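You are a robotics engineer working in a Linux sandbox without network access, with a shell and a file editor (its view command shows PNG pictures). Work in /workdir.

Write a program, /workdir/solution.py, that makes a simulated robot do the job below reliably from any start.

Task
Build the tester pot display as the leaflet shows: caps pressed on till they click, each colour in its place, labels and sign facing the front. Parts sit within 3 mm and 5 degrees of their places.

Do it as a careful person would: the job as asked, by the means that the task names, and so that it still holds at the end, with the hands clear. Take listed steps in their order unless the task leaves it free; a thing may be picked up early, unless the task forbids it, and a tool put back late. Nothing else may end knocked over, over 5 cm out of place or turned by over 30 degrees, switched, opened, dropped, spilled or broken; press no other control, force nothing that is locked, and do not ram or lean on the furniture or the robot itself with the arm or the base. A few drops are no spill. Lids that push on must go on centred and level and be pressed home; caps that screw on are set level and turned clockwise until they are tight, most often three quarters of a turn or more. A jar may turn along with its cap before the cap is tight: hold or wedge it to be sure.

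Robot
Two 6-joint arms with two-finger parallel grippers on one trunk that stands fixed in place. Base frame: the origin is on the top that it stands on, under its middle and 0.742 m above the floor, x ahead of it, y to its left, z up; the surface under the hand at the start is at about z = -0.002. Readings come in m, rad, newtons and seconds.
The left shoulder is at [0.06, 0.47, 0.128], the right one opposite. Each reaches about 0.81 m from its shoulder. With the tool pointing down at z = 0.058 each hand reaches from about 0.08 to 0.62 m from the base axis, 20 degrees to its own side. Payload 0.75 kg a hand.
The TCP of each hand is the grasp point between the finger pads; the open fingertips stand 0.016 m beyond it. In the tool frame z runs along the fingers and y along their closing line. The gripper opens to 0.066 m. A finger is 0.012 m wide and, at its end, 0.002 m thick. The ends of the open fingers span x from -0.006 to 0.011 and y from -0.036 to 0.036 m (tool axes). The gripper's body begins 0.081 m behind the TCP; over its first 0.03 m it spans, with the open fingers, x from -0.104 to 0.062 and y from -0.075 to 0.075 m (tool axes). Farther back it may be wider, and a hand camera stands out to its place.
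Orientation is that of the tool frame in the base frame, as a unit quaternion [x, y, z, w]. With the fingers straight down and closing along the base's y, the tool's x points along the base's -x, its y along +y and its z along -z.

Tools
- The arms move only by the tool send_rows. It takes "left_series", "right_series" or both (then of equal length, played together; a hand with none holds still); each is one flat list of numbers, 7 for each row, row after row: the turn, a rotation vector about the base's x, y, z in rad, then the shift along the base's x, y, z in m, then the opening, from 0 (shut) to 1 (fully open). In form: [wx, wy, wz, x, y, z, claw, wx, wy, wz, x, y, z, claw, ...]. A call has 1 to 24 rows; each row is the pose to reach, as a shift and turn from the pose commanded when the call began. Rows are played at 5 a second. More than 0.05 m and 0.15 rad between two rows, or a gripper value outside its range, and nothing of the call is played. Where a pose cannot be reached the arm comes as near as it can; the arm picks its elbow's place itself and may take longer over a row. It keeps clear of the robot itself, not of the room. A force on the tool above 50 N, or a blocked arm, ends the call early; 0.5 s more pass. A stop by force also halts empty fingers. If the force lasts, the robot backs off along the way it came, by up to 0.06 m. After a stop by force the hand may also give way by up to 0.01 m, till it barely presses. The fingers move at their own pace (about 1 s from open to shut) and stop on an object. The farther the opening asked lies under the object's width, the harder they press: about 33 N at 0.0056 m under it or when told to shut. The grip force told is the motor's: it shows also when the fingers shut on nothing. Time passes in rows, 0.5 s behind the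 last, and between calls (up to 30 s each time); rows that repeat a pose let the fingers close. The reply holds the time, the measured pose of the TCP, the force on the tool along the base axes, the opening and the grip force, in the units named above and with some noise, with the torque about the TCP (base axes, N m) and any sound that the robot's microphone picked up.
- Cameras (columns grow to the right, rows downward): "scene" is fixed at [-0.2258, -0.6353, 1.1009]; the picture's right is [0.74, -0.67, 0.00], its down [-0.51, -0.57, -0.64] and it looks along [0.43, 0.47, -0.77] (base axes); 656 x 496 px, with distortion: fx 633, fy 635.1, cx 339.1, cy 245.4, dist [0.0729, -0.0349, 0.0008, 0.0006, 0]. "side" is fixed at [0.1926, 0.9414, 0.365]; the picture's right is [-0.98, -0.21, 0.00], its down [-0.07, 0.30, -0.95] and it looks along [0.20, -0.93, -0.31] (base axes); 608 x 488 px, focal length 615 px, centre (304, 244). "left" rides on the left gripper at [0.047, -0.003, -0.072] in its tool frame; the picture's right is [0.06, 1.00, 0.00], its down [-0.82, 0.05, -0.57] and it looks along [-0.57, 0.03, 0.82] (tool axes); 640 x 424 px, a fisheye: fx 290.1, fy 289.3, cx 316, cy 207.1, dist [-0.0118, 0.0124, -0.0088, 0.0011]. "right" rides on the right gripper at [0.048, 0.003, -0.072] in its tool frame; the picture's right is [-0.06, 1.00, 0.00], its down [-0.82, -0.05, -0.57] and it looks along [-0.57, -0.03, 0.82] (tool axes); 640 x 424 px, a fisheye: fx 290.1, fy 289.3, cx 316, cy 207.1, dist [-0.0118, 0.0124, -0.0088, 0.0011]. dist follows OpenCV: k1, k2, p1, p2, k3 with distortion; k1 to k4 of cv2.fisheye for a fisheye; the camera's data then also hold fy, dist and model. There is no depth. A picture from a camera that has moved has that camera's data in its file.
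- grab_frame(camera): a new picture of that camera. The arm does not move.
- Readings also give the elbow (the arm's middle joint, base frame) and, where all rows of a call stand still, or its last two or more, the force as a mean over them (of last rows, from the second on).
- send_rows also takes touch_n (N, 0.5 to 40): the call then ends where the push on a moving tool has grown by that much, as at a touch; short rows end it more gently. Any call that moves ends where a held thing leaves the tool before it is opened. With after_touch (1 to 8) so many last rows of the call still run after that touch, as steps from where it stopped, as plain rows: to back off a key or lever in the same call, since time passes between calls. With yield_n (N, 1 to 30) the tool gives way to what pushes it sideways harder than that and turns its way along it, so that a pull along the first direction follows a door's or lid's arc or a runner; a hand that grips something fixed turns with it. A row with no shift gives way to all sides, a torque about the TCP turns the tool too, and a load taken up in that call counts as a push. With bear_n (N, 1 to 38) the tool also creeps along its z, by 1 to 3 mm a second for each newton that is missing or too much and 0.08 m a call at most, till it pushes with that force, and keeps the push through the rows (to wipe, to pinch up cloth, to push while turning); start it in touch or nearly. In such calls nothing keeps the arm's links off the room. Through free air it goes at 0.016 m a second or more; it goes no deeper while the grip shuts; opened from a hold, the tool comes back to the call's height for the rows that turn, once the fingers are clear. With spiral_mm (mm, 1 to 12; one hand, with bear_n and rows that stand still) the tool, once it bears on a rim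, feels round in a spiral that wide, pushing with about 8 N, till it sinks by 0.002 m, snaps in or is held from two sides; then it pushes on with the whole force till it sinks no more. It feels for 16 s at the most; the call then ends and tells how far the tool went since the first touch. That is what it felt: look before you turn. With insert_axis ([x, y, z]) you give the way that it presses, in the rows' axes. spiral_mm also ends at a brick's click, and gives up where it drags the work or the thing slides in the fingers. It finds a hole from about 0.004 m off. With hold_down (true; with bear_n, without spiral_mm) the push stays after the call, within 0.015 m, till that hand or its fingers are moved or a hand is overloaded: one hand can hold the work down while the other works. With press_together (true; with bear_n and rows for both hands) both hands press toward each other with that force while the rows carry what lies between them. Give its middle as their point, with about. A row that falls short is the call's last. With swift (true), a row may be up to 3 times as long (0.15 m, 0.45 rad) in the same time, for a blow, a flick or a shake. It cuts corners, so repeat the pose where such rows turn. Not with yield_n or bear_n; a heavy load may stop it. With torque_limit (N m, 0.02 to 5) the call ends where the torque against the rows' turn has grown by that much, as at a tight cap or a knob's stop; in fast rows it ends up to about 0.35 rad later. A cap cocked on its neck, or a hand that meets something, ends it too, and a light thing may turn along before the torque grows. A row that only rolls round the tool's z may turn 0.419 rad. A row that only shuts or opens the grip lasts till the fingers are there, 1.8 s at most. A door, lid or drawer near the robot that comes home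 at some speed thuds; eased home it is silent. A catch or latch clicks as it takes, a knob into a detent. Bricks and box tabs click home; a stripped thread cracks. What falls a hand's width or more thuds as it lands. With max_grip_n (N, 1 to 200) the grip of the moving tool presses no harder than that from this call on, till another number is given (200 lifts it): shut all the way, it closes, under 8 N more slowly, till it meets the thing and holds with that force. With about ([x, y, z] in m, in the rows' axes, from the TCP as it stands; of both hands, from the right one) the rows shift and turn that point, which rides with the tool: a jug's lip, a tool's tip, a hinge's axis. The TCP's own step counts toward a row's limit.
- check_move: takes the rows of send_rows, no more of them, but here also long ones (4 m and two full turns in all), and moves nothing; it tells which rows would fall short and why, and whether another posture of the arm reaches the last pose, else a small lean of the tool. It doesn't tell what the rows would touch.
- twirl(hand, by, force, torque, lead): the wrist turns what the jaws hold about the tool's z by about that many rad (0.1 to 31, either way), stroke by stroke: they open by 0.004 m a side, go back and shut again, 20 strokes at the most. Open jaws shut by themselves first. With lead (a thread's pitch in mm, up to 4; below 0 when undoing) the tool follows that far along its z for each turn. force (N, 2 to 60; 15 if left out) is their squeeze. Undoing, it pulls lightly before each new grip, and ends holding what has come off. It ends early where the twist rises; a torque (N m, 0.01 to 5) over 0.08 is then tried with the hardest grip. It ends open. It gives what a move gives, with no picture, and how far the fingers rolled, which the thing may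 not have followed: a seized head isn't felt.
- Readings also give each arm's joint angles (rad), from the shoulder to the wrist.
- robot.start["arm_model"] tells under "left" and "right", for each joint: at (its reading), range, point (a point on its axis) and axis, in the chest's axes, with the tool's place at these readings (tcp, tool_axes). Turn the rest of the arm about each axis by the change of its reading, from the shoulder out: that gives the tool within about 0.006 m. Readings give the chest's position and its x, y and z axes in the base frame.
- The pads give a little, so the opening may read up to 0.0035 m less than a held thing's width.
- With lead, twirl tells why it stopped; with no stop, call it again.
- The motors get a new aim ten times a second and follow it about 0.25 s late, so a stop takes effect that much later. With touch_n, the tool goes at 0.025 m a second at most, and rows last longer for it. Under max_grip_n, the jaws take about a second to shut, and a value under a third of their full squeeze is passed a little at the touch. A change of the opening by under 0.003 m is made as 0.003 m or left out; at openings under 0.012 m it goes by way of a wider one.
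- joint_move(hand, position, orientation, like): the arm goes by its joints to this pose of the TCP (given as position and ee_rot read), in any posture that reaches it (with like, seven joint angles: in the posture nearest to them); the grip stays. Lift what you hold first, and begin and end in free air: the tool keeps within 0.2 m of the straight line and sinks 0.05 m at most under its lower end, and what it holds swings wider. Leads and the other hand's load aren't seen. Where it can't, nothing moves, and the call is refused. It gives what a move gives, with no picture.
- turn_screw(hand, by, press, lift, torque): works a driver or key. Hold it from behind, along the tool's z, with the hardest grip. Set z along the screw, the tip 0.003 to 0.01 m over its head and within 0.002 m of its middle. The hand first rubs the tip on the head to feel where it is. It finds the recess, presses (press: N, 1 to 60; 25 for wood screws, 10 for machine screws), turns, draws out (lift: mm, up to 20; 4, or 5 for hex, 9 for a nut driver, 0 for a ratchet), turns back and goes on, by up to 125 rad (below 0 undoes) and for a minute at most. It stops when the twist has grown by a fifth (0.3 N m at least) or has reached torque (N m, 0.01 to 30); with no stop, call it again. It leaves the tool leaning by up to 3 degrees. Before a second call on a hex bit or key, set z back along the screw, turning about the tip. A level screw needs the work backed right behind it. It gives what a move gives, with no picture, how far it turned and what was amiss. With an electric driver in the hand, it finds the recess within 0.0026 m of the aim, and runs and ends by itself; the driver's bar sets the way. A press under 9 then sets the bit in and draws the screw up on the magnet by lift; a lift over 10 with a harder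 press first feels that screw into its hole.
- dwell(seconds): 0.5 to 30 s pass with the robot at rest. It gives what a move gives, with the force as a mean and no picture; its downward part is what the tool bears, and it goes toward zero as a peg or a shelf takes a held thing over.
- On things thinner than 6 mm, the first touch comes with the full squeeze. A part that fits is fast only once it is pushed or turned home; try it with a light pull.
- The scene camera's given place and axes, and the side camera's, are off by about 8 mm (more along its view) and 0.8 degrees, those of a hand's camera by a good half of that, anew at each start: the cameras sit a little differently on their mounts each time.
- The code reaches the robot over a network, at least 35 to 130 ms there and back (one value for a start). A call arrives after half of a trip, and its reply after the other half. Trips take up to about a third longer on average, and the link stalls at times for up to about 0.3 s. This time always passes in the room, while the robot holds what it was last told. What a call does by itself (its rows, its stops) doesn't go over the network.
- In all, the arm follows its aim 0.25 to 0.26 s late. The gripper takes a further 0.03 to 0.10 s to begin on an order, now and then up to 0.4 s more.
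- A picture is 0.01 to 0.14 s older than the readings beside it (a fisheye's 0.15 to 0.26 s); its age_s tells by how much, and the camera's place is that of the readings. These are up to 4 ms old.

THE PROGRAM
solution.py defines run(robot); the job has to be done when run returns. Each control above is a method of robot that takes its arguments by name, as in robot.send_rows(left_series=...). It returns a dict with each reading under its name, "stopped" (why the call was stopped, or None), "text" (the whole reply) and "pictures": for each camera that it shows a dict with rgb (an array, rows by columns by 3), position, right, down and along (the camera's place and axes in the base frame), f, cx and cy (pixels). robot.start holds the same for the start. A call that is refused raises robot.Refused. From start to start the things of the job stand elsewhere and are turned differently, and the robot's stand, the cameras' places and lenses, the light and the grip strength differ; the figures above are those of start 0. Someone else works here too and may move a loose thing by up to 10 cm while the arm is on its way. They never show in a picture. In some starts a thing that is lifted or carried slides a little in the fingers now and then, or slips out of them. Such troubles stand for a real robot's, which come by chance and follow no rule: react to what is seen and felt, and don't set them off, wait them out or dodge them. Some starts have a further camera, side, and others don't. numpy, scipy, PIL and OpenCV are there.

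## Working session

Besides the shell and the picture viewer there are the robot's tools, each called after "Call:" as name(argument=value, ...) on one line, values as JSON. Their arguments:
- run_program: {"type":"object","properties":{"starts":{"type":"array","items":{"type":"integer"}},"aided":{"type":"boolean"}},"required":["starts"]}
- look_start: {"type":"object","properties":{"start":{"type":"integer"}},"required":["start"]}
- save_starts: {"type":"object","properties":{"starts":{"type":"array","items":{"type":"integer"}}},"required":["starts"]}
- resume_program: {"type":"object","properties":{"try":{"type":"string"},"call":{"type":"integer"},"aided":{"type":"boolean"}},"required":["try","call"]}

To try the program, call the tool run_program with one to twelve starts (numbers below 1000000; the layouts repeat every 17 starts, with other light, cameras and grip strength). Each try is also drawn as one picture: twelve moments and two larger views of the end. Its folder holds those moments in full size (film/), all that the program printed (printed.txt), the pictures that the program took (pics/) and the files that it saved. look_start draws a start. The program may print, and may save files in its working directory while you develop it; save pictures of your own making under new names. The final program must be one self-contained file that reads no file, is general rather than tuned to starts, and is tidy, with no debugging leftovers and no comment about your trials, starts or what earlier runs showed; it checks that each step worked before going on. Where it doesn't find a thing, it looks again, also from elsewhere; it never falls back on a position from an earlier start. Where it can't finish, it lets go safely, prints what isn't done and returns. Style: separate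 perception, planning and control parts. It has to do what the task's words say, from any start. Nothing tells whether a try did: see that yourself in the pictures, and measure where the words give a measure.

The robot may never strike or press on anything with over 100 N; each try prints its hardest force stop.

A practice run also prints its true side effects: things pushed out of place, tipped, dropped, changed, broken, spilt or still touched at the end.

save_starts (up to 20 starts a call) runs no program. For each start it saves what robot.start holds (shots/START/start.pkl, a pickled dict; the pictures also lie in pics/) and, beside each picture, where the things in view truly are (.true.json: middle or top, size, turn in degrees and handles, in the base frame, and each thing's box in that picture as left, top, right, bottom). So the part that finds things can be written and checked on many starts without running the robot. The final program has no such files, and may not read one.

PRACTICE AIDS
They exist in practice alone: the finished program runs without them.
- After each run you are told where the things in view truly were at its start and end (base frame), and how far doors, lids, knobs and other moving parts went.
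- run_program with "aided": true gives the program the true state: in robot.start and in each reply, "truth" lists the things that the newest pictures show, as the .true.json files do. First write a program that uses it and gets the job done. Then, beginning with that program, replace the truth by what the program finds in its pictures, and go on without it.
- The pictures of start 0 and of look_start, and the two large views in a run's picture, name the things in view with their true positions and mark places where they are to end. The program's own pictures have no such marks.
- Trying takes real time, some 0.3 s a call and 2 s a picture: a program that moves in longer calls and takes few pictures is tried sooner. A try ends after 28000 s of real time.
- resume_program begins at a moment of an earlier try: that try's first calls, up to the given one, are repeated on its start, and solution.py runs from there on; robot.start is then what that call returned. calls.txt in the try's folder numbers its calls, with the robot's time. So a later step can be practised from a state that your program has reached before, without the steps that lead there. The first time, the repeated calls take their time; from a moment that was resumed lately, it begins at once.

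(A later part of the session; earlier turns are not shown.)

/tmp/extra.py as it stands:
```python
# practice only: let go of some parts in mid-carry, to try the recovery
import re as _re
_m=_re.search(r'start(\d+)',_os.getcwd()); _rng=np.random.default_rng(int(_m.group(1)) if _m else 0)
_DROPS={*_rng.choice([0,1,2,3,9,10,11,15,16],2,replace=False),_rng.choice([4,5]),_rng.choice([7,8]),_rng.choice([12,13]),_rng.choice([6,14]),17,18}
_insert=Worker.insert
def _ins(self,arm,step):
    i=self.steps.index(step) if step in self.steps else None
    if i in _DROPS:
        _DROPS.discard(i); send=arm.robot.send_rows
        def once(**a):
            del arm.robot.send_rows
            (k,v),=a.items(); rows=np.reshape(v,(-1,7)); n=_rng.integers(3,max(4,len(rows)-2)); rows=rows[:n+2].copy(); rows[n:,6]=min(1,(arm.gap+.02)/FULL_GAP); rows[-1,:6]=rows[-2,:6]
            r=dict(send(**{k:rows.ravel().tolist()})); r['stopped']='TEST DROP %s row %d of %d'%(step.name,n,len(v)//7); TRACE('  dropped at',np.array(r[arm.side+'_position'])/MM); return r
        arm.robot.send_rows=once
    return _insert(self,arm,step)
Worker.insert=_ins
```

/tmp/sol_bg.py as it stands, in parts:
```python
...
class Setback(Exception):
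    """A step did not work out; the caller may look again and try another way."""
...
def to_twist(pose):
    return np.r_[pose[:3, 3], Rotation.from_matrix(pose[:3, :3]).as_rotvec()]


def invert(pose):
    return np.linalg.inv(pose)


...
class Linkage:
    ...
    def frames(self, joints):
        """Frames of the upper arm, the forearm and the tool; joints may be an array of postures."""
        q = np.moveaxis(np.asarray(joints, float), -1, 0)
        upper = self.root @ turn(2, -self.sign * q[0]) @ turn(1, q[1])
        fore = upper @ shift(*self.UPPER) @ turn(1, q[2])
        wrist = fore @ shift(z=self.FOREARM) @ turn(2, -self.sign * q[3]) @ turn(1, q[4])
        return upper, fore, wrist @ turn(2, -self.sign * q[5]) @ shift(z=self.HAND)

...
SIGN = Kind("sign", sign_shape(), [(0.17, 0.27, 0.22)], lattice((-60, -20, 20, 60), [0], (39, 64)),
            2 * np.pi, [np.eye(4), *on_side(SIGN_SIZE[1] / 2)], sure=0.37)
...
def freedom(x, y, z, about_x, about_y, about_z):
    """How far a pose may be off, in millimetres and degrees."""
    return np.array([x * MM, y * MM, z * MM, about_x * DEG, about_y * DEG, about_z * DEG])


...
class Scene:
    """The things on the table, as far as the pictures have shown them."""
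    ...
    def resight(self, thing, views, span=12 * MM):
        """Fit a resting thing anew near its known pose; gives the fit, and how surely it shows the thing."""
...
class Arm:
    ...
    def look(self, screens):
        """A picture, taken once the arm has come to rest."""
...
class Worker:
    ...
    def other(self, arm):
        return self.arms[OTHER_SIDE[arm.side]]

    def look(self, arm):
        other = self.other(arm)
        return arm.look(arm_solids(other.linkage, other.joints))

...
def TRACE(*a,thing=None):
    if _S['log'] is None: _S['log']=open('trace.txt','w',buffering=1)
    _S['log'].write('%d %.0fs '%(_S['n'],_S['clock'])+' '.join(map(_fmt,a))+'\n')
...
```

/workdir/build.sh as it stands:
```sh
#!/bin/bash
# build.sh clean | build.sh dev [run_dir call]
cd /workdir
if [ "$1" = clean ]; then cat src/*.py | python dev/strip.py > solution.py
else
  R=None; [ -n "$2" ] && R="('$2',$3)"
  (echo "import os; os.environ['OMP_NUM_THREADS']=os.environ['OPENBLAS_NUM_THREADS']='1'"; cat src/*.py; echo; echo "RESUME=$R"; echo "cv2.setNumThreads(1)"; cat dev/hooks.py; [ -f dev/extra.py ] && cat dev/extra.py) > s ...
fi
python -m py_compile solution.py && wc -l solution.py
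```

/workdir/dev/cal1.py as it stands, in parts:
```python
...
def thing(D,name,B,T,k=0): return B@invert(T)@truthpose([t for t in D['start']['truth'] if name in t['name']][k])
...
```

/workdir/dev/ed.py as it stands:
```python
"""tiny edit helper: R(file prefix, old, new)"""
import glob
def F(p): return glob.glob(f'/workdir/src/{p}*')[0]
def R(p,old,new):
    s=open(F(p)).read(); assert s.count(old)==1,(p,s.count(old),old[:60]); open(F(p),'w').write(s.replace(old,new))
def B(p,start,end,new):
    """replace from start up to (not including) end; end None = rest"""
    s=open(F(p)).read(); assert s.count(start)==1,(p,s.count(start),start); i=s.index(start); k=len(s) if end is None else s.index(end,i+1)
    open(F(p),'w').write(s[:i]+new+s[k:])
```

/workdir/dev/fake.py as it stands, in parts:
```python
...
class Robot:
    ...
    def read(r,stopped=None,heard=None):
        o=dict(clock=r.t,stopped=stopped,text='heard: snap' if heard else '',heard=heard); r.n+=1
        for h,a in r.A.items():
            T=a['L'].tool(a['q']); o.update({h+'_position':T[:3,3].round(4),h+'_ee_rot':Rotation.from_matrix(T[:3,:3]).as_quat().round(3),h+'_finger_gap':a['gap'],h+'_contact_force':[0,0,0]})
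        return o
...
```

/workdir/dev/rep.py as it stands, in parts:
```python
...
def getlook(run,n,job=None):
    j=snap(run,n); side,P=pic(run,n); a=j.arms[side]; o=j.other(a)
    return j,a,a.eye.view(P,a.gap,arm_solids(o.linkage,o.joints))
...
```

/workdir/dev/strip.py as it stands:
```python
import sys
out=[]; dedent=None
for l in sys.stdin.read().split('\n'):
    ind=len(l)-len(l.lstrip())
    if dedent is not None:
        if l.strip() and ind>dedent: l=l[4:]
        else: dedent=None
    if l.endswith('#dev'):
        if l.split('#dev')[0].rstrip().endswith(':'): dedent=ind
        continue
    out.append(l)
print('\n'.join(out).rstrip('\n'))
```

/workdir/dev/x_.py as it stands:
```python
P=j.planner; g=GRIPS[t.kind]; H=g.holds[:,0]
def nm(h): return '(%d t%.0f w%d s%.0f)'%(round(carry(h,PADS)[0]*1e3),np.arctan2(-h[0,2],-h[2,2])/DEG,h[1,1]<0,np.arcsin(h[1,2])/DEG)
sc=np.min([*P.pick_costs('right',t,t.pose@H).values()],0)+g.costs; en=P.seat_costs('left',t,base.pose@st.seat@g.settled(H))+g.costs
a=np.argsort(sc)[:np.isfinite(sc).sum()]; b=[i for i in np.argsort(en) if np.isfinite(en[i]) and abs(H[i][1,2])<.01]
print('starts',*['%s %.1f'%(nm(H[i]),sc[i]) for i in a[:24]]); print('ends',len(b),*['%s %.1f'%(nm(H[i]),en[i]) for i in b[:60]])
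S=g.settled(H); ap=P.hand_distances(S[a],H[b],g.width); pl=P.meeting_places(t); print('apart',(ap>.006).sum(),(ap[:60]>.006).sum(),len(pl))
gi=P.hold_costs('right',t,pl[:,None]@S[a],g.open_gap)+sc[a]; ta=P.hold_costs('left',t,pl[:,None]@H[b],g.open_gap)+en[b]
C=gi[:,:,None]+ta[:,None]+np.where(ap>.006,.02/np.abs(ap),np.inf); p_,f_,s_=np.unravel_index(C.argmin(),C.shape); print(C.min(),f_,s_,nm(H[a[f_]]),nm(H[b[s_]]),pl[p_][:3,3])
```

```bash
cd /workdir; for d in runs/03[3-9]_* runs/040_*; do [ -f $d/trace.txt ] && awk -v d=${d#runs/0} '/ STEP /{s=$4" "$5} /SLID/{gsub(/[][]/,""); m=sqrt($13*$13+$15*$15); a=$17<0?-$17:$17; if(m>2||a>3) printf "%s %s %s>%s n%s (%s %s %s°); ", d, s, $4,$5,$6, $13,$15,$17}' $d/trace.txt; done | sed 's/_start/:/g; s/ left//g; s/ right//g'; echo; echo; for d in runs/03[3-9]_* runs/040_*; do [ -f $d/trace.txt ] && awk -v d=${d#runs/0} '/ STEP /{f=/air/&&/sign|arch/; n=0} f&&/ track /{n++; gsub(/[][]/,""); if(n>2) printf "%s %s (%s %s %s) ", d,$4,$(NF-5),$(NF-4),$(NF-3)} f&&/ front /&&n>2{gsub(/[][]/,""); print "front",$(NF-5),$(NF-3),$(NF-1); f=0} f&&/ held /&&n>2{gsub(/[][]/,""); print "held",$7,$9,$11; f=0}' $d/trace.txt; done | sed 's/_start/:/g'
```

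```text
33:12 short post 0.47>0.59 n53 (-2.5 -0.6 2.1°); 33:12 short post 0.48>0.55 n25 (2.9 1.0 13.6°); 33:12 short post 0.33>0.39 n22 (-4.6 11.2 -12.5°); 33:12 short post 0.27>0.34 n30 (0.4 3.3 1.3°); 33:6 teal 0.40>0.81 n32 (-1.1 5.7 0.9°); 33:9 short post 0.70>0.74 n39 (-0.8 2.4 -0.8°); 33:9 teal 0.54>0.83 n52 (0.1 5.5 -0.1°); 35:11 blue 0.60>0.79 n68 (2.8 4.0 0.4°); 35:13 arch 0.67>0.73 n137 (-1.7 6.7 0.7°); 36:20 arch 0.60>0.64 n103 (1.1 -2.0 2.7°); 37:36 yellow 0.82>0.87 n59 (0.2 4.2 -0.1°); 37:37 arch 0.61>0.64 n128 (-3.5 -5.1 -2.3°); 37:39 short post 0.59>0.62 n46 (-0.1 -1.4 -3.1°); 39:44 red 0.58>0.81 n56 (0.3 5.8 -0.1°); 39:45 cap 0.62>0.65 n30 (-0.9 1.0 -5.4°); 40:51 red 0.60>0.80 n55 (0.0 4.6 -0.1°); 40:51 long post 0.76>0.80 n55 (-0.5 2.7 0.7°); 40:51 arch 0.68>0.72 n138 (2.5 1.2 0.4°); 40:52 orange 0.65>0.84 n59 (0.3 5.1 -0.1°); 40:52 short shelf 0.86>0.92 n122 (-0.1 4.5 0.3°); 40:52 arch 0.63>0.75 n130 (0.3 5.4 -0.1°); 40:54 green 0.74>0.78 n59 (-0.2 4.4 1.4°); 40:56 purple 0.60>0.83 n64 (0.9 4.6 -0.3°); 40:56 arch 0.66>0.75 n109 (-1.0 1.0 6.5°); 

35:12 sign (-0.4 0.4 -1.2) 35:12 sign (-1.3 -0.2 -0.6) front 1.8 4.1 0.1
35:13 sign (0.1 -0.1 0.4) 35:13 sign (-0.6 -0.0 -2.1) front 0.5 2.1 0.9
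35:14 arch (-1.2 0.1 0.3) 35:14 arch (2.3 0.2 -0.7) held -0.7 0.6 1.0
35:15 sign (-0.4 -0.4 -0.1) 35:15 sign (0.4 -0.2 -0.5) front 1.5 0.6 0.1
35:8 sign (-1.8 -0.4 -4.0) 35:8 sign (-3.2 -0.2 -2.4) front 3.2 6.4 0.8
36:20 arch (1.2 -0.1 0.8) 36:20 arch (0.5 0.5 -0.4) held 0.8 -1.5 2.2
36:30 sign (-0.1 0.8 -1.9) 36:30 sign (-2.3 0.1 -0.8) front 2.0 3.3 -0.2
36:32 sign (1.0 0.3 -0.5) 36:32 sign (-0.4 -0.2 -2.2) front 1.9 2.4 0.3
37:37 arch (0.5 0.3 0.9) 37:37 arch (0.6 1.1 -0.7) held -0.1 -0.0 0.2
39:40 arch (1.6 1.2 -0.1) 39:40 arch (-1.5 -0.4 0.3) held -1.3 -0.5 0.2
39:43 arch (-2.1 -1.0 0.5) 39:43 arch (2.7 1.6 -0.9) held -0.4 0.5 -0.1
40:48 arch (-3.0 0.4 2.1) 40:48 arch (3.2 0.3 -2.4) held -0.3 0.7 -0.5
40:49 sign (-0.0 -0.1 -3.1) 40:49 sign (-1.1 -0.1 -5.0) front 1.9 2.6 0.2
40:54 arch (1.4 0.4 1.1) 40:54 arch (0.8 0.1 -1.3) held -0.8 2.3 -1.2
40:59 sign (-1.4 -0.4 -3.5) 40:59 sign (-1.3 -0.3 0.3) front 1.5 3.6 0.2
```

```bash
cd /workdir/dev; cat > e_.py <<'EOF'
from ed import *
R('10','        upper, fore, tool = self.frames(joints + np','        _, fore, tool = self.frames(joints + np')
R('55','for count in range(150)','for _ in range(150)')
R('70','''        fit, score = self.scene.resight(thing, [self.look(arm)], span)
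''','''        fit, _ = self.scene.resight(thing, [self.look(arm)], span)
        score = _  #dev
''')
R('55','''class Planner:
''','''class Awkward(Setback):
    """A thing cannot go to its place in the way that it is held."""


class Planner:
''')
R('55','raise Setback(f"the {thing.name} cannot be set down from this hold")','raise Awkward(f"the {thing.name} cannot be set down from this hold")')
R('80','''                elif not self.base_moved and arm.held.kind is not SIGN:
''','''                elif isinstance(setback, Awkward) or not (self.base_moved or arm.held.kind is SIGN):
''')
R('45','ALOFT, IN_PLACE = freedom(5, 5, 4, 1, 1, 2)','ALOFT, IN_PLACE = freedom(4, 4, 1, 1, 1, 2)')
R('45','''        TRACE("  held", "%.2f %.2f %.0f"''','''        slid = moved.support - kept.support > max(0.03, 0.38 - moved.support / 2)
        TRACE("  held", "%.2f %.2f %.0f"''')
R('45','int(moved.support > kept.support + 0.03)','int(slid)')
R('45','(moved if moved.support > kept.support + 0.03 else kept)','(moved if slid else kept)')
EOF
python e_.py; cd ..; ./build.sh dev; cp solution.py /tmp/sol_bg.py; cd dev; cat > t1.py <<'EOF'
from rep import *
for run in ('035_start8','040_start49','040_start59','036_start30','040_start48'):
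    L=open(f'/workdir/runs/{run}/trace.txt').read().split('\n'); i=[k for k,l in enumerate(L) if ' STEP ' in l and 'air' in l][-1]
    ns=[int(l.split()[0]) for l in L[i:] if ' track ' in l][2:4]
    for lee in (freedom(5,5,4,1,1,2),freedom(4,4,1,1,1,2)):
        Scene.ALOFT=lee; pose=None
        for n,span in zip(ns,(.012,.004)):
            j,a,v=getlook(run,n); t=j.other(a).held
            if pose is None: p0=t.pose
            else: t.pose=pose
            fit,_=j.scene.resight(t,[v],span); pose=fit.pose
        print(run,fmt(to_twist(invert(p0)@pose)/UNITS),'%.2f'%fit.support,end=' | ')
    print()
EOF
python t1.py; sleep 400; tail -n +12 /tmp/a.txt | sed 's/labels.*//' | cut -c1-300
```

```text
2939 solution.py
035_start8 [-4.9 -0.6 -6.4 0.0 -0.1 -0.1] 0.85 | 035_start8 [-2.9 -0.2 -3.3 0.2 -0.6 -0.1] 0.82 | 
040_start49 [-1.1 -0.2 -8.1 -0.3 -0.2 0.0] 0.81 | 040_start49 [-0.4 0.2 -2.5 -0.0 0.5 -0.4] 0.75 | 
040_start59 [-2.7 -0.6 -3.2 0.0 0.2 -0.2] 0.81 | 040_start59 [-1.7 -0.5 -1.5 0.1 -0.0 -0.2] 0.79 | 
036_start30 [-2.4 0.9 -2.7 -0.1 0.4 -0.1] 0.82 | 036_start30 [-2.9 1.0 -3.7 -0.1 0.6 -0.1] 0.82 | 
040_start48 [0.2 0.7 -0.3 2.4 -0.3 -0.2] 0.75 | 040_start48 [-0.2 0.6 -0.2 2.3 -0.4 -0.2] 0.74 | 
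9 rand=111 tag=r111 leaflet [ 0.5 -0.1] -90 base [ 0.2 -0.1] 175 The display is built. t 1172 calls 1013 seated 19/19 
10 rand=112 tag=r112 leaflet [0.5 0.1] -85 base [0.2 0.0] 12 released arch at [240.6 100.9 115.0] lean 0 Setback: the arch is not where it was. Setback: no way was found to take the arch to its place. Not done: place the arch, place the sign, check the red, check the orange, check the yellow, check 
11 rand=113 tag=r113 leaflet [ 0.5 -0.1] -96 base [ 0.4 -0.1] -100 released blue at [259.7 0.2 -10.1] lean 0 The display is built. t 1186 calls 1028 seated 18/19 
12 rand=114 tag=r114 leaflet [ 0.6 -0.1] -91 base [ 0.3 -0.1] 0 released green at [179.6 60.5 -7.1] lean 0 The display is built. t 1196 calls 1025 seated 19/19 
13 rand=115 tag=r115 leaflet [0.6 0.0] -89 base [0.3 0.1] -17 released short shelf at [159.4 -80.6 -9.1] lean 0 Setback: the arch is not where it was. Setback: no way was found to take the arch to its place. Not done: place the arch, place the sign, check the red, check the orange, check the yellow,
14 rand=116 tag=r116 leaflet [0.5 0.1] -82 base [0.3 0.0] -170 Setback: the cap has not clicked. The display is built. t 1129 calls 993 seated 19/19 
15 rand=117 tag=r117 leaflet [ 0.6 -0.1] -88 base [ 0.4 -0.1] 99 Setback: the cap has not clicked. released blue at [240.8 -39.5 -6.3] lean 0 Setback: the sign does not sit right. The display is built. t 1317 calls 1139 seated 19/19 
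16 rand=118 tag=r118 leaflet [0.6 0.1] -94 base [0.4 0.1] 171 released short shelf at [ 116.8 -161.8 -1.6] lean 0 !! HIT 773 right short shelf -4.4 Setback: the short shelf is not where it was. released short shelf at [199.9 19.2 -2.9] lean 0 The display is built. t 1258 calls 1105 seated 19/19 
```

```bash
cd /workdir && ps aux | grep -c fake.py; cat /tmp/a.txt | cut -c1-220 | tail -150
```

```text
8
16 rand=101 tag=r101 leaflet [ 0.6 -0.1] -85 base [ 0.4 -0.1] 3 released green at [181.5 60.9 -2.2] lean 0 The display is built. t 1206 calls 1025 seated 18/19 labels [-0.2 0.1 -0.3 0.4 0.1 0.3 -0.0 -0.0 -0.2] held []
15 rand=100 tag=r100 leaflet [0.6 0.0] -94 base [0.4 0.0] 89 released short post at [408.0 135.6 0.1] lean 1 Setback: the cap has not clicked. released sign at [ 585.8 -322.5 -1.3] lean 0 Not done: place the sign. t 1219
1 rand=103 tag=r103 leaflet [ 0.6 -0.1] -96 base [ 0.2 -0.1] 106 The display is built. t 1183 calls 1009 seated 19/19 labels [ 0.2 0.2 -0.5 0.2 -0.5 -0.2 -0.0 -0.2 -0.3] held []
0 rand=102 tag=r102 leaflet [0.5 0.0] -84 base [ 0.3 -0.0] 100 released sign at [243.6 -33.0 192.2] lean 13 Setback: the sign is not where it was. !! HIT 1022 right sign -4.1 The display is built. t 1416 calls 1176 seate
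2 rand=104 tag=r104 leaflet [0.6 0.0] -95 base [0.4 0.1] 179 Setback: the cap has not clicked. released sign at [ 587.2 -271.9 0.8] lean 0 Not done: place the sign. t 1221 calls 1047 seated 18/19 labels [-0.2 0.5 -0.4 -0
3 rand=105 tag=r105 leaflet [0.6 0.1] -97 base [0.3 0.1] 161 The display is built. t 1192 calls 1025 seated 19/19 labels [ 0.4 -0.2 -0.5 0.9 0.0 -0.0 -0.0 -0.4 -0.3] held []
4 rand=106 tag=r106 leaflet [ 0.6 -0.1] -97 base [ 0.4 -0.1] 88 released red at [280.8 1.2 -5.5] lean 0 The display is built. t 1396 calls 1157 seated 19/19 labels [ 0.3 -0.3 -0.1 -0.0 -0.2 -0.2 -0.1 -1.1 -0.1] held []
5 rand=107 tag=r107 leaflet [ 0.6 -0.0] -90 base [ 0.3 -0.0] 4 The display is built. t 1146 calls 988 seated 19/19 labels [ 0.2 -0.3 -0.4 -0.1 -0.0 -0.1 0.2 -0.4 -0.3] held []
6 rand=108 tag=r108 leaflet [0.6 0.0] -97 base [0.4 0.0] -100 Setback: the sign is not where it was. released sign at [ 560.3 -340.5 -1.1] lean 0 Not done: place the sign. t 1154 calls 999 seated 18/19 labels [ 0.3 0.6 0
7 rand=109 tag=r109 leaflet [0.6 0.1] -85 base [0.2 0.1] 14 !! HIT 543 right long shelf -2.8 released cap at [353.5 98.3 52.7] lean 1 !! HIT 549 right long shelf -4.8 Setback: the cap is not where it was. Not done: place
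8 rand=110 tag=r110 leaflet [ 0.6 -0.0] -86 base [ 0.3 -0.0] 19 released long post at [400.5 50.6 7.6] lean 7 The long post seems to sit a little off its place. The display is built. t 1164 calls 999 seated 18/19 labels 
9 rand=111 tag=r111 leaflet [ 0.5 -0.1] -90 base [ 0.2 -0.1] 175 The display is built. t 1172 calls 1013 seated 19/19 labels [-0.1 0.1 -0.1 -0.0 0.3 0.0 0.2 0.3 -0.7] held []
10 rand=112 tag=r112 leaflet [0.5 0.1] -85 base [0.2 0.0] 12 released arch at [240.6 100.9 115.0] lean 0 Setback: the arch is not where it was. Setback: no way was found to take the arch to its place. Not done: place the
11 rand=113 tag=r113 leaflet [ 0.5 -0.1] -96 base [ 0.4 -0.1] -100 released blue at [259.7 0.2 -10.1] lean 0 The display is built. t 1186 calls 1028 seated 18/19 labels [ 0.0 -0.4 -0.5 -0.4 -0.2 0.3 -0.0 0.1 -0.4] held [
12 rand=114 tag=r114 leaflet [ 0.6 -0.1] -91 base [ 0.3 -0.1] 0 released green at [179.6 60.5 -7.1] lean 0 The display is built. t 1196 calls 1025 seated 19/19 labels [-0.6 -0.3 -0.2 0.5 -0.4 -0.0 0.1 0.4 -0.4] held []
13 rand=115 tag=r115 leaflet [0.6 0.0] -89 base [0.3 0.1] -17 released short shelf at [159.4 -80.6 -9.1] lean 0 Setback: the arch is not where it was. Setback: no way was found to take the arch to its place. Not done: pl
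14 rand=116 tag=r116 leaflet [0.5 0.1] -82 base [0.3 0.0] -170 Setback: the cap has not clicked. The display is built. t 1129 calls 993 seated 19/19 labels [-0.2 -0.2 0.4 0.1 -0.3 0.5 0.5 0.2 -0.5] held []
15 rand=117 tag=r117 leaflet [ 0.6 -0.1] -88 base [ 0.4 -0.1] 99 Setback: the cap has not clicked. released blue at [240.8 -39.5 -6.3] lean 0 Setback: the sign does not sit right. The display is built. t 1317 calls 1139 
16 rand=118 tag=r118 leaflet [0.6 0.1] -94 base [0.4 0.1] 171 released short shelf at [ 116.8 -161.8 -1.6] lean 0 !! HIT 773 right short shelf -4.4 Setback: the short shelf is not where it was. released short shelf at [1
0 rand=119 tag=r119 leaflet [0.6 0.1] -84 base [ 0.3 -0.0] -83 Setback: the cap has not clicked. released sign at [404.3 4.0 194.7] lean 14 Setback: the sign is not where it was. The display is built. t 1380 calls 1158 s
1 rand=120 tag=r120 leaflet [ 0.6 -0.1] -94 base [ 0.3 -0.1] 89 released short shelf at [459.6 0.8 -2.3] lean 0 The display is built. t 1251 calls 1063 seated 19/19 labels [-0.2 -0.4 -0.2 -0.4 -0.1 -0.2 -0.3 -0.2 -0.6] h
```

```bash
cd /workdir && ls src dev && wc -l src/* && cat build.sh dev/ft.sh
```

```text
dev:
__pycache__
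body.py
cal1.py
cal2.py
cal3.py
cam.py
col1.py
col2.py
cov.py
crop.py
det1.py
det2.py
det3.py
dim1.py
dim2.py
dim3.py
dim4.py
dim5.py
dim6.py
dim7.py
dr1.py
e_.py
ed.py
ends.py
extra_drop.py
fake.py
fing.py
fing2.py
fing3.py
fing4.py
fit0.py
fit1.py
fit2.py
fit3.py
ft.sh
hooks.py
jm1.py
jm2.py
jm3.py
kin.py
kp.py
lab.py
lab2.py
lastv.py
lay.py
lb.py
lb2.py
lb3.py
lb4.py
lb5.py
list.py
load.py
mont.py
plan1.py
pt.py
rep.py
s12.py
servo_exp.py
sg.py
sg2.py
st1.py
st2.py
stats.py
stiff.py
strip.py
sv.py
t1.py
t10.py
t11.py
t12.py
t13.py
t14.py
t15.py
t2.py
t3.py
t4.py
t5.py
t6.py
t7.py
t8.py
t9.py
tile.py
tr.sh
v1.py
v2.py
why.py
x_.py

src:
10_geometry.py
20_solids.py
25_kit.py
27_kinds.py
30_view.py
40_search.py
42_calibration.py
45_scene.py
48_leaflet.py
50_grips.py
55_planner.py
60_arm.py
70_worker.py
80_job.py
   176 src/10_geometry.py
   175 src/20_solids.py
   185 src/25_kit.py
    82 src/27_kinds.py
   261 src/30_view.py
   150 src/40_search.py
   183 src/42_calibration.py
   401 src/45_scene.py
    75 src/48_leaflet.py
    79 src/50_grips.py
   342 src/55_planner.py
   205 src/60_arm.py
   227 src/70_worker.py
   330 src/80_job.py
  2871 total
#!/bin/bash
# build.sh clean | build.sh dev [run_dir call]
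cd /workdir
if [ "$1" = clean ]; then cat src/*.py | python dev/strip.py > solution.py
else
  R=None; [ -n "$2" ] && R="('$2',$3)"
  (echo "import os; os.environ['OMP_NUM_THREADS']=os.environ['OPENBLAS_NUM_THREADS']='1'"; cat src/*.py; echo; echo "RESUME=$R"; echo "cv2.setNumThreads(1)"; cat dev/hooks.py; [ -f dev/extra.py ] && cat dev/extra.py) > solution.py
fi
python -m py_compile solution.py && wc -l solution.py
#!/bin/bash
# ft.sh "args1" "args2" ... : run fake.py, two at a time
i=0; for a in "$@"; do i=$((i+1)); echo "$a tag=$i"; done | xargs -P2 -I{} bash -c 'o=$(python /workdir/dev/fake.py {} 2>&1 | grep -v "^cpu" | uniq -w 10 | tail -${N:-8} | cut -c1-200); echo "== {}"; echo "$o"'
```

```bash
cd /workdir && grep -E "r112|r115|r119" /tmp/a.txt | cut -c1-600; ls runs | tail -30; cat dev/tr.sh; ls runs/faker112 | head
```

```text
10 rand=112 tag=r112 leaflet [0.5 0.1] -85 base [0.2 0.0] 12 released arch at [240.6 100.9 115.0] lean 0 Setback: the arch is not where it was. Setback: no way was found to take the arch to its place. Not done: place the arch, place the sign, check the red, check the orange, check the yellow, check the green, check the teal, check the blue, check the purple, check the pink, check the grey. t 1146 calls 986 seated 17/19 labels [-0.3 0.8 0.2 0.7 0.0 -0.1 -0.1 0.1 0.1] held []
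13 rand=115 tag=r115 leaflet [0.6 0.0] -89 base [0.3 0.1] -17 released short shelf at [159.4 -80.6 -9.1] lean 0 Setback: the arch is not where it was. Setback: no way was found to take the arch to its place. Not done: place the arch, place the sign, check the red, check the orange, check the yellow, check the green, check the teal, check the blue, check the purple, check the pink, check the grey. t 1289 calls 1084 seated 17/19 labels [-0.0 -0.5 0.8 -0.2 -0.3 0.3 0.0 -0.3 -0.2] held []
0 rand=119 tag=r119 leaflet [0.6 0.1] -84 base [ 0.3 -0.0] -83 Setback: the cap has not clicked. released sign at [404.3 4.0 194.7] lean 14 Setback: the sign is not where it was. The display is built. t 1380 calls 1158 seated 19/19 labels [ 0.1 -0.3 0.3 -0.5 -0.3 0.3 -0.4 0.5 0.3] held []
fake3
fake4
fake5
fake6
fake7
fake8
fake9
faker100
faker101
faker102
faker103
faker104
faker105
faker106
faker107
faker108
faker109
faker110
faker111
faker112
faker113
faker114
faker115
faker116
faker117
faker118
faker119
faker120
faker121
faker122
#!/bin/bash
# tr.sh RUN [from] [to]: the trace without the routine lines
grep -v "    >\|snapshot\|lower\|display\|  held\|support\|misfit\|label\|bear\|  gap" /workdir/runs/$1/trace.txt | awk -v a=${2:-0} -v b=${3:-99999} '$1>=a&&$1<=b' | cut -c1-${W:-150}
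lenses.pkl
pics
snap
trace.txt
truth.pkl
```

```bash
cd /workdir && cat src/80_job.py
```

```text
# ======================================================================================
# Control: the job
# ======================================================================================

class Job(Worker):
    """Works through the leaflet, checks each step, and deals with setbacks."""

    # The left camera's tour, which the right one mirrors: x, y and the directions to look in.
    STATIONS = ((0.25, 0.36, (1.2, -0.2, -1.6, -2.8)), (0.43, 0.51, (-1.4, 0.1, 1.6)),
                (0.42, 0.30, (1.5, 0, -1.5, -2.8)), (0.30, 0.08, (-2.8, -1.4, 0, 1.3)), (0.2, 0.22, (-2.9,)))
    # Views of the base for the calibration: the hand's yaw, tilt and distance.
    BASE_VIEWS = ((0, 0, 0.01), (1.3, 0.3, 0.09), (-1.3, 0.3, 0.09), (0, 0.55, 0.16), (2.5, 0, 0.04), (-2.5, 0, 0.04))
    # A grid over the table, for looking for a lost thing.
    LOOKOUTS = [(x, y) for x in (0.2, 0.48) for y in (-0.45, -0.22, 0.0, 0.22, 0.45)]
    MOST_TRIES = 7

    def __init__(self, robot):
        super().__init__(robot)
        self.steps, self.placed = leaflet_steps(), {}
        self.tries, self.shunned = Counter(), []
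        self.base_moved = self.reviewed = False

    # ---- the first look round, from above everything

    def tour(self, arm, tools):
        views = []
        for joints in arm.linkage.solve(np.array(tools)):
            if arm.linkage.allows(joints):
                arm.follow([joints])
                views.append(self.look(arm))
        return views

    def leave(self, arm):
        arm.follow([arm.home])
        arm.parked = True

    def round_the_base(self, arm, centre):
        outward = np.arctan2(*(centre - arm.linkage.shoulder[:2])[::-1])
        for yaw, tilt, distance in self.BASE_VIEWS:
            tools = np.array([shift(*centre) @ turn(2, outward) @ shift(-back) @ turn(2, yaw)
                              @ hand_pose(0.04 - distance, 0, 0.18, 0, tilt) for back in np.arange(0.05, 0.4, 0.03)])
            yield tools[arm.linkage.allows(arm.linkage.solve(tools)).argmax()]

    def survey(self):
        """Tour the table, calibrate on the base and find the parts. A repeated tour looks in other directions."""
        for arm in self.arms.values():
            arm.relax()
            self.leave(arm)
        views, swerve = [], 0.3 * np.sin(2 * (self.tries[self.survey] - 1))
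        for arm in self.arms.values():
            sign = arm.stated.sign
            seen = self.tour(arm, [hand_pose(x, sign * y, 0.22, sign * yaw + swerve, 0.25)
                                   for x, y, yaws in self.STATIONS for yaw in yaws])
            self.leave(arm)
            arm.eye.balance(seen)
            arm.eye.sight_fingers(seen[:5], search=True)
            views += [arm.eye.place(view) for view in seen]
        base = glimpse_base(views)
        if base is None:
            raise Setback("the base was not found")
        for arm in self.arms.values():
            tools = list(self.round_the_base(arm, base[:2, 3]))
            views += self.tour(arm, tools[:-2])
            arm.set_gap(20 * MM)
            views += self.tour(arm, tools[-2:])
            arm.opening = 1.0
            self.leave(arm)
        self.scene.set_base(calibrate_on_base({side: arm.eye for side, arm in self.arms.items()}, views, base))
        self.scene.take_stock(views)
        self.scene.map_table(views)
        TRACE("stock", [thing.name for thing in self.scene.lost], [pot.name for pot in self.scene.of(POT) if not pot.faced])  #dev
        for thing in list(self.scene.lost):
            if not self.follow_traces(thing, views, WORKSPACE, 0.6):
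                self.seek(thing)

    # ---- looking again

    def look_over(self, x, y, half):
        square = lattice((-1, 0, 1), (-1, 0, 1), [0]) * half / MM
        return self.inspect(square + [x, y, self.scene.table + 40 * MM], 0.25, count=3)

    def look_at(self, thing, distance, count, earlier=()):
        points = carry(thing.pose, thing.kind.skin[::3])
        return self.inspect(points, distance + thing.kind.reach, count=count, without=[thing], earlier=earlier)

    def follow_traces(self, thing, views, area, least):
        """Take a close look at the likeliest traces of a lost thing; tells whether it was found."""
        last, tried = thing.pose, []
        for score, pose in self.scene.traces(thing, views, area):
            middle = carry(pose, thing.kind.middle)
            if score < least * thing.kind.sure or len(tried) == 3:
                break
            if all(np.linalg.norm(middle - each) > 25 * MM for each in tried):
                tried.append(middle)
                self.scene.regain(thing, pose)
                with suppress(Setback):
                    if self.recognise(thing):
                        return True
                self.scene.lose(thing)
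                thing.pose = last
        return False

    def recognise(self, thing):
        views = self.look_at(thing, 0.13, 3)
        traces = self.scene.traces(thing, views, Area(*thing.middle[:2], 40 * MM))
        if not traces or traces[0][0] < thing.kind.sure:
            return False
        thing.pose = traces[0][1]
        self.scene.resight_neighbours(thing, views)
        self.scene.note_stand(thing)
        self.scene.tell_ends(thing, views)
        return True

    def seek(self, thing):
        """Look for a lost thing: round where it was last seen, then all over the table."""
        spots, views = self.LOOKOUTS, []
        if thing.pose is not None:
            last = thing.middle[:2]
            spots = [last] + sorted(spots, key=lambda spot: np.linalg.norm(spot - last))
        for spot in spots:
            with suppress(Setback):
                least = 0.75 if views else 0.45
                views += self.look_over(*spot, 0.1)
                if self.follow_traces(thing, views, Area(*spot, 0.2), least):
                    return
        self.follow_traces(thing, views, WORKSPACE, 0.4)

    def find_label(self, pot):
        views = []
        while not pot.faced and pot.upright:
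            if len(views) >= 6:
                raise Missing(pot)
            views = self.look_at(pot, 0.13, 2, views)
            fit, _ = self.scene.resight(pot, views)
            if fit.support < 0.42:
                raise Missing(pot)
            pot.pose = fit.pose
            self.scene.tell_ends(pot, views)
            self.scene.face(pot, views)

    # ---- the leaflet's steps

    def part_for(self, step):
        for thing in [thing for thing in self.scene.lost if thing.name == step.name]:
            self.seek(thing)
        goal = (self.scene.base.pose @ step.seat)[:3, 3]
        loose = [thing for thing in self.scene.loose if thing.name == step.name]
        if not loose:
            self.tries[step] += 2
            raise Setback(f"the {step.name} was not found")
        return min(loose, key=lambda thing: np.linalg.norm(thing.middle - goal))

    def fetch(self, step):
        """Get a step's part into a hand, held so that it can go to its seat."""
        thing = self.part_for(step)
        for _ in range(5):
            if thing.kind is POT:
                self.find_label(thing)
            plan = self.planner.transfer(thing, self.scene.base.pose @ step.seat, self.shunned)
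            if plan is None:
                self.shove(thing)
                thing = self.part_for(step)
                continue
            TRACE("STEP", step.name, plan.side, "%.1f" % plan.cost, "stage" * (plan.stage is not None), "air" * (plan.other_hold is not None), "tilt %.0f" % ((np.pi - lean(plan.hold)) / DEG))  #dev
            arm = self.arms[plan.side]
            self.shunned.append((plan.side, thing.pose @ plan.hold))
            self.pick(arm, thing, plan.hold)
            if plan.stage is None:
                return arm
            if plan.other_hold is None:
                self.set_down(arm, plan.stage)
                continue
            self.hand_over(arm, plan.stage, plan.other_hold)
            if thing.kind is not POT or thing.faced:
                return self.other(arm)
            self.put_aside(self.other(arm))
        raise Setback(f"the {thing.name} could not be taken the right way")

    def carry_out(self, step):
        arm = next((arm for arm in self.arms.values() if arm.held), None) or self.fetch(step)
        thing, clicks = arm.held, arm.clicks
        thing.seat = self.insert(arm, step)
        thing.pose, self.placed[step] = self.scene.base.pose @ thing.seat, thing
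        thing.checked = thing.kind is not POT and (thing.kind is not CAP or arm.clicks > clicks)
        self.confirm([thing], [self.look(arm)], 2.5 * MM)

    def confirm(self, things, views, tolerance):
        """Make sure that parts sit in their places; whatever seems not to gets a second look."""
        for thing, (_, miss) in zip(things, self.scene.sight_seated(things, views)):
            if miss > tolerance:
                pose, miss = self.scene.sight_seated([thing], self.look_at(thing, 0.12, 2))[0]
                if miss > tolerance and self.undo(thing, pose):
                    raise Setback(f"the {thing.name} does not sit right") if np.isfinite(miss) else Missing(thing)

    def undo(self, thing, pose):
        """Have a part placed anew, unless others rest on it."""
        step = next(step for step, placed in self.placed.items() if placed is thing)
        later = [each.kind for each in self.steps[self.steps.index(step):] if each in self.placed]
        if thing.kind is not POT and (set(later) != {thing.kind} or thing.kind is CAP and thing.checked):
            print(f"The {thing.name} seems to sit a little off its place.")
            return False
        del self.placed[step]
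        thing.pose, thing.seat, self.reviewed = pose, None, False
        return True

    def press_home(self, cap):
        self.press_cap(cap)
        if not cap.checked:
            self.confirm([cap], self.look_at(cap, 0.13, 1), 2.5 * MM)
            raise Setback("the cap has not clicked")

    def look_at_labels(self, pots, count):
        out = np.array([[np.sin(angle), -np.cos(angle), 0] for angle in (-LABEL_ANGLE, 0, LABEL_ANGLE)])
        points = np.vstack([carry(pot.pose, (POT_RADIUS + MM) * out + 22 * MM * UP) for pot in pots])
        normals = np.tile(out @ self.scene.base.pose[:3, :3].T, (len(pots), 1))
        return self.inspect(points, 0.14 + 0.01 * len(pots), normals, count)

    def check_labels(self, pots):
        """Look at some pots from the front, more closely where in doubt, and have those turned whose labels are off."""
        views = self.look_at_labels(pots, 3)
        self.confirm(pots, views, 3 * MM)
        for pot in pots:
            limit = (2.5 + 0.7 * self.tries[pot]) * DEG
            turned, doubt = self.scene.label_turn(pot, views)
            if abs(turned) > limit or doubt > 0.65 * DEG:
                turned, doubt = self.scene.label_turn(pot, views + self.look_at_labels([pot], 2))
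            if np.isinf(doubt):
                turned, doubt = self.scene.label_turn(pot, self.look_at(pot, 0.12, 3, views))
            if np.isinf(doubt):
                print(f"The label of the {pot.name} pot could not be checked.")
            pot.checked = True
            if abs(turned) > limit:
                self.tries[pot] += 1
                self.undo(pot, pot.pose @ turn(2, turned))

    def review(self):
        """A last look at the whole display."""
        things = list(self.placed.values())
        points = np.array([carry(thing.pose, thing.kind.middle + [0, -23 * MM, 0]) for thing in things])
        front = np.tile(-self.scene.base.pose[:3, 1], (len(points), 1))
        self.confirm(things, self.inspect(points, 0.26, front, count=3), 4 * MM)
        self.reviewed = True

    # ---- the order of work

    def next_task(self):
        """What has to be done next, as a method and its arguments; None once all is done."""
        step = next((step for step in self.steps if step not in self.placed), None)
        caps, pots = ([thing for thing in self.placed.values() if thing.kind is kind and not thing.checked]
                      for kind in (CAP, POT))
        if self.scene.base is None:
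            return self.survey,
        if self.base_moved:
            return self.find_base,
        if caps:
            return self.press_home, caps[0]
        if pots and (step is None or step.kind is not POT and not self.tries[step]):
            return self.check_labels, tuple(pot for pot in pots if abs(pot.seat[2, 3] - pots[0].seat[2, 3]) < MM)
        if step:
            return self.carry_out, step
        return None if self.reviewed else (self.review,)

    def find_base(self):
        self.scene.find_display(self.look_over(*self.scene.base.pose[:2, 3], 0.15))
        self.base_moved = False

    def lose_track(self, thing):
        """A thing that went astray may have knocked the pots that are in place, so they are checked anew."""
        self.scene.lose(thing)
        for pot in self.scene.of(POT):
            pot.checked = False

    def recover(self, setback):
        """After a setback, note what is no longer where it was, and free the hands unless they can go on."""
        missing = getattr(setback, "thing", None)
        self.base_moved |= missing is not None and missing is self.scene.base
        if missing is not None and missing is not self.scene.base and not missing.held:
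            self.lose_track(missing)
        for arm in self.arms.values():
            arm.relax()
            if arm.held:
                arm.set_gap(0)
                if not arm.grips(arm.held):
                    self.lose_track(arm.held)
                    arm.held = None
                elif isinstance(setback, Awkward) or not (self.base_moved or arm.held.kind is SIGN):
                    self.put_aside(arm)

    def put_aside(self, arm):
        self.set_down(arm, self.planner.place_aside(arm.side))

    def build(self):
        """Do task after task, until all are done or one has failed too often."""
        while task := self.next_task():
            self.scene.base is None or SNAPSHOT(self)  #dev
            self.tries[task[-1]] += 1
            if self.tries[task[-1]] > self.MOST_TRIES:
                return
            try:
                task[0](*task[1:])
                self.shunned.clear()
            except (Setback, ValueError) as setback:  # numpy raises ValueError where a measurement is degenerate
                print(f"Setback: {setback}.")
                TRACE("SETBACK", setback)  #dev
                with suppress(Setback):
                    self.recover(setback)

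    def finish(self):
        """Let go of anything still held, clear the hands, and tell what is not done."""
        for arm in self.arms.values():
            for action in (self.put_aside, self.put_aside, self.put_down):
                with suppress(Setback):
                    if arm.held:
                        action(arm)
            with suppress(Setback):
                self.park(arm)
        undone = [f"place the {step.name}" for step in self.steps if step not in self.placed]
        undone += [f"check the {thing.name}" for thing in self.placed.values() if not thing.checked]
        print("Not done: " + ", ".join(undone) + "." if undone else "The display is built.")


def run(robot):
    job = Job(robot)
    job = RESTORE(job)  #dev
    try:
        job.build()
    finally:
        job.finish()
```

```bash
cd /workdir && grep -n "arch" runs/faker112/trace.txt | head -30 | cut -c1-200; echo; grep -n "arch" runs/faker115/trace.txt | head -30 | cut -c1-200
```

```text
380:879 1009s STEP arch left 0.0   tilt 0
381:885 1021s   track arch score 0.52 (0.94 0.77 0.18) moved [-0.2 -0.4 0.0 0.0 -0.0 -0.0]
382:889 1024s   track arch score 0.52 (0.95 0.76 0.18) moved [-0.3 -0.1 0.0 0.0 -0.1 0.0]
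401:917 1051s   misfit arch 0.08 143 [0.6 -0.1 0.9 1.0 0.2 0.4] 2.7
403:925 1060s   misfit arch 0.11 512 [2.0 -1.9 -1.9 0.2 -0.7 0.6] 4.5
404:925 1060s SETBACK the arch is not where it was
406:940 1078s   traces arch 0.51 [248.1 101.6 -7.0] 1 0.41 [247.2 106.1 -2.4] 0 0.39 [224.9 96.7 -6.9] 1
407:955 1104s   traces arch 0.46 [267.5 106.6 -7.5] 0 0.39 [249.6 110.6 -0.5] 1 0.31 [234.4 184.4 78.7] 94
408:971 1131s   traces arch 0.60 [248.2 102.8 -7.3] 0 0.43 [272.6 107.6 -7.6] 0 0.36 [244.6 107.5 3.3] 5
409:971 1131s SETBACK no way was found to take the arch to its place
411:973 1133s SETBACK no way was found to take the arch to its place
413:975 1135s SETBACK no way was found to take the arch to its place
415:977 1136s SETBACK no way was found to take the arch to its place
417:979 1138s SETBACK no way was found to take the arch to its place
419:981 1139s SETBACK no way was found to take the arch to its place

392:910 1059s STEP arch left 0.0   tilt 0
393:916 1070s   track arch score 0.52 (0.94 0.77 0.18) moved [0.1 -0.4 0.0 0.0 -0.0 -0.0]
394:920 1073s   track arch score 0.52 (0.94 0.76 0.18) moved [-0.1 -0.2 -0.0 -0.0 0.0 0.0]
413:949 1102s   misfit arch 0.06 143 [-0.0 -0.1 -0.3 0.4 -0.3 0.1] 1.3
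415:957 1110s   misfit arch 0.12 448 [2.1 -0.1 -0.9 -0.6 -0.9 2.4] 4.8
416:957 1110s SETBACK the arch is not where it was
418:972 1130s   traces arch 0.34 [364.1 111.3 -6.1] 1 0.30 [336.8 119.2 -5.1] 1 0.28 [355.7 113.4 -3.2] 1
419:985 1145s   traces arch 0.51 [375.0 104.0 -6.8] 0 0.41 [329.2 117.9 -6.9] 0 0.33 [359.0 123.9 1.8] 8
420:999 1168s   traces arch 0.43 [339.0 115.8 -6.5] 1 0.37 [373.2 105.5 -6.3] 2 0.32 [370.0 118.3 2.6] 5
421:1011 1183s   traces arch 0.37 [360.4 112.7 -4.6] 0 0.30 [335.7 119.0 -5.2] 1 0.30 [335.5 118.3 -6.0] 1
422:1027 1209s   traces arch 0.34 [358.4 112.4 -6.8] 3 0.33 [367.0 116.6 -4.6] 1 0.32 [345.0 108.3 -8.3] 1
423:1039 1224s   traces arch 0.35 [344.6 108.4 -8.2] 2 0.34 [374.1 103.7 -6.9] 1 0.31 [366.0 127.1 -2.2] 2
424:1053 1244s   traces arch 0.42 [345.0 115.6 -6.5] 1 0.36 [363.7 123.4 -3.3] 2 0.35 [374.2 104.5 -6.7] 0
425:1069 1274s   traces arch 0.61 [365.2 106.7 -7.1] 0 0.48 [362.7 111.9 -3.9] 1 0.43 [346.4 114.8 -6.0] 3
426:1069 1274s SETBACK no way was found to take the arch to its place
428:1071 1275s SETBACK no way was found to take the arch to its place
430:1073 1277s SETBACK no way was found to take the arch to its place
432:1075 1278s SETBACK no way was found to take the arch to its place
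434:1077 1280s SETBACK no way was found to take the arch to its place
436:1079 1282s SETBACK no way was found to take the arch to its place
```

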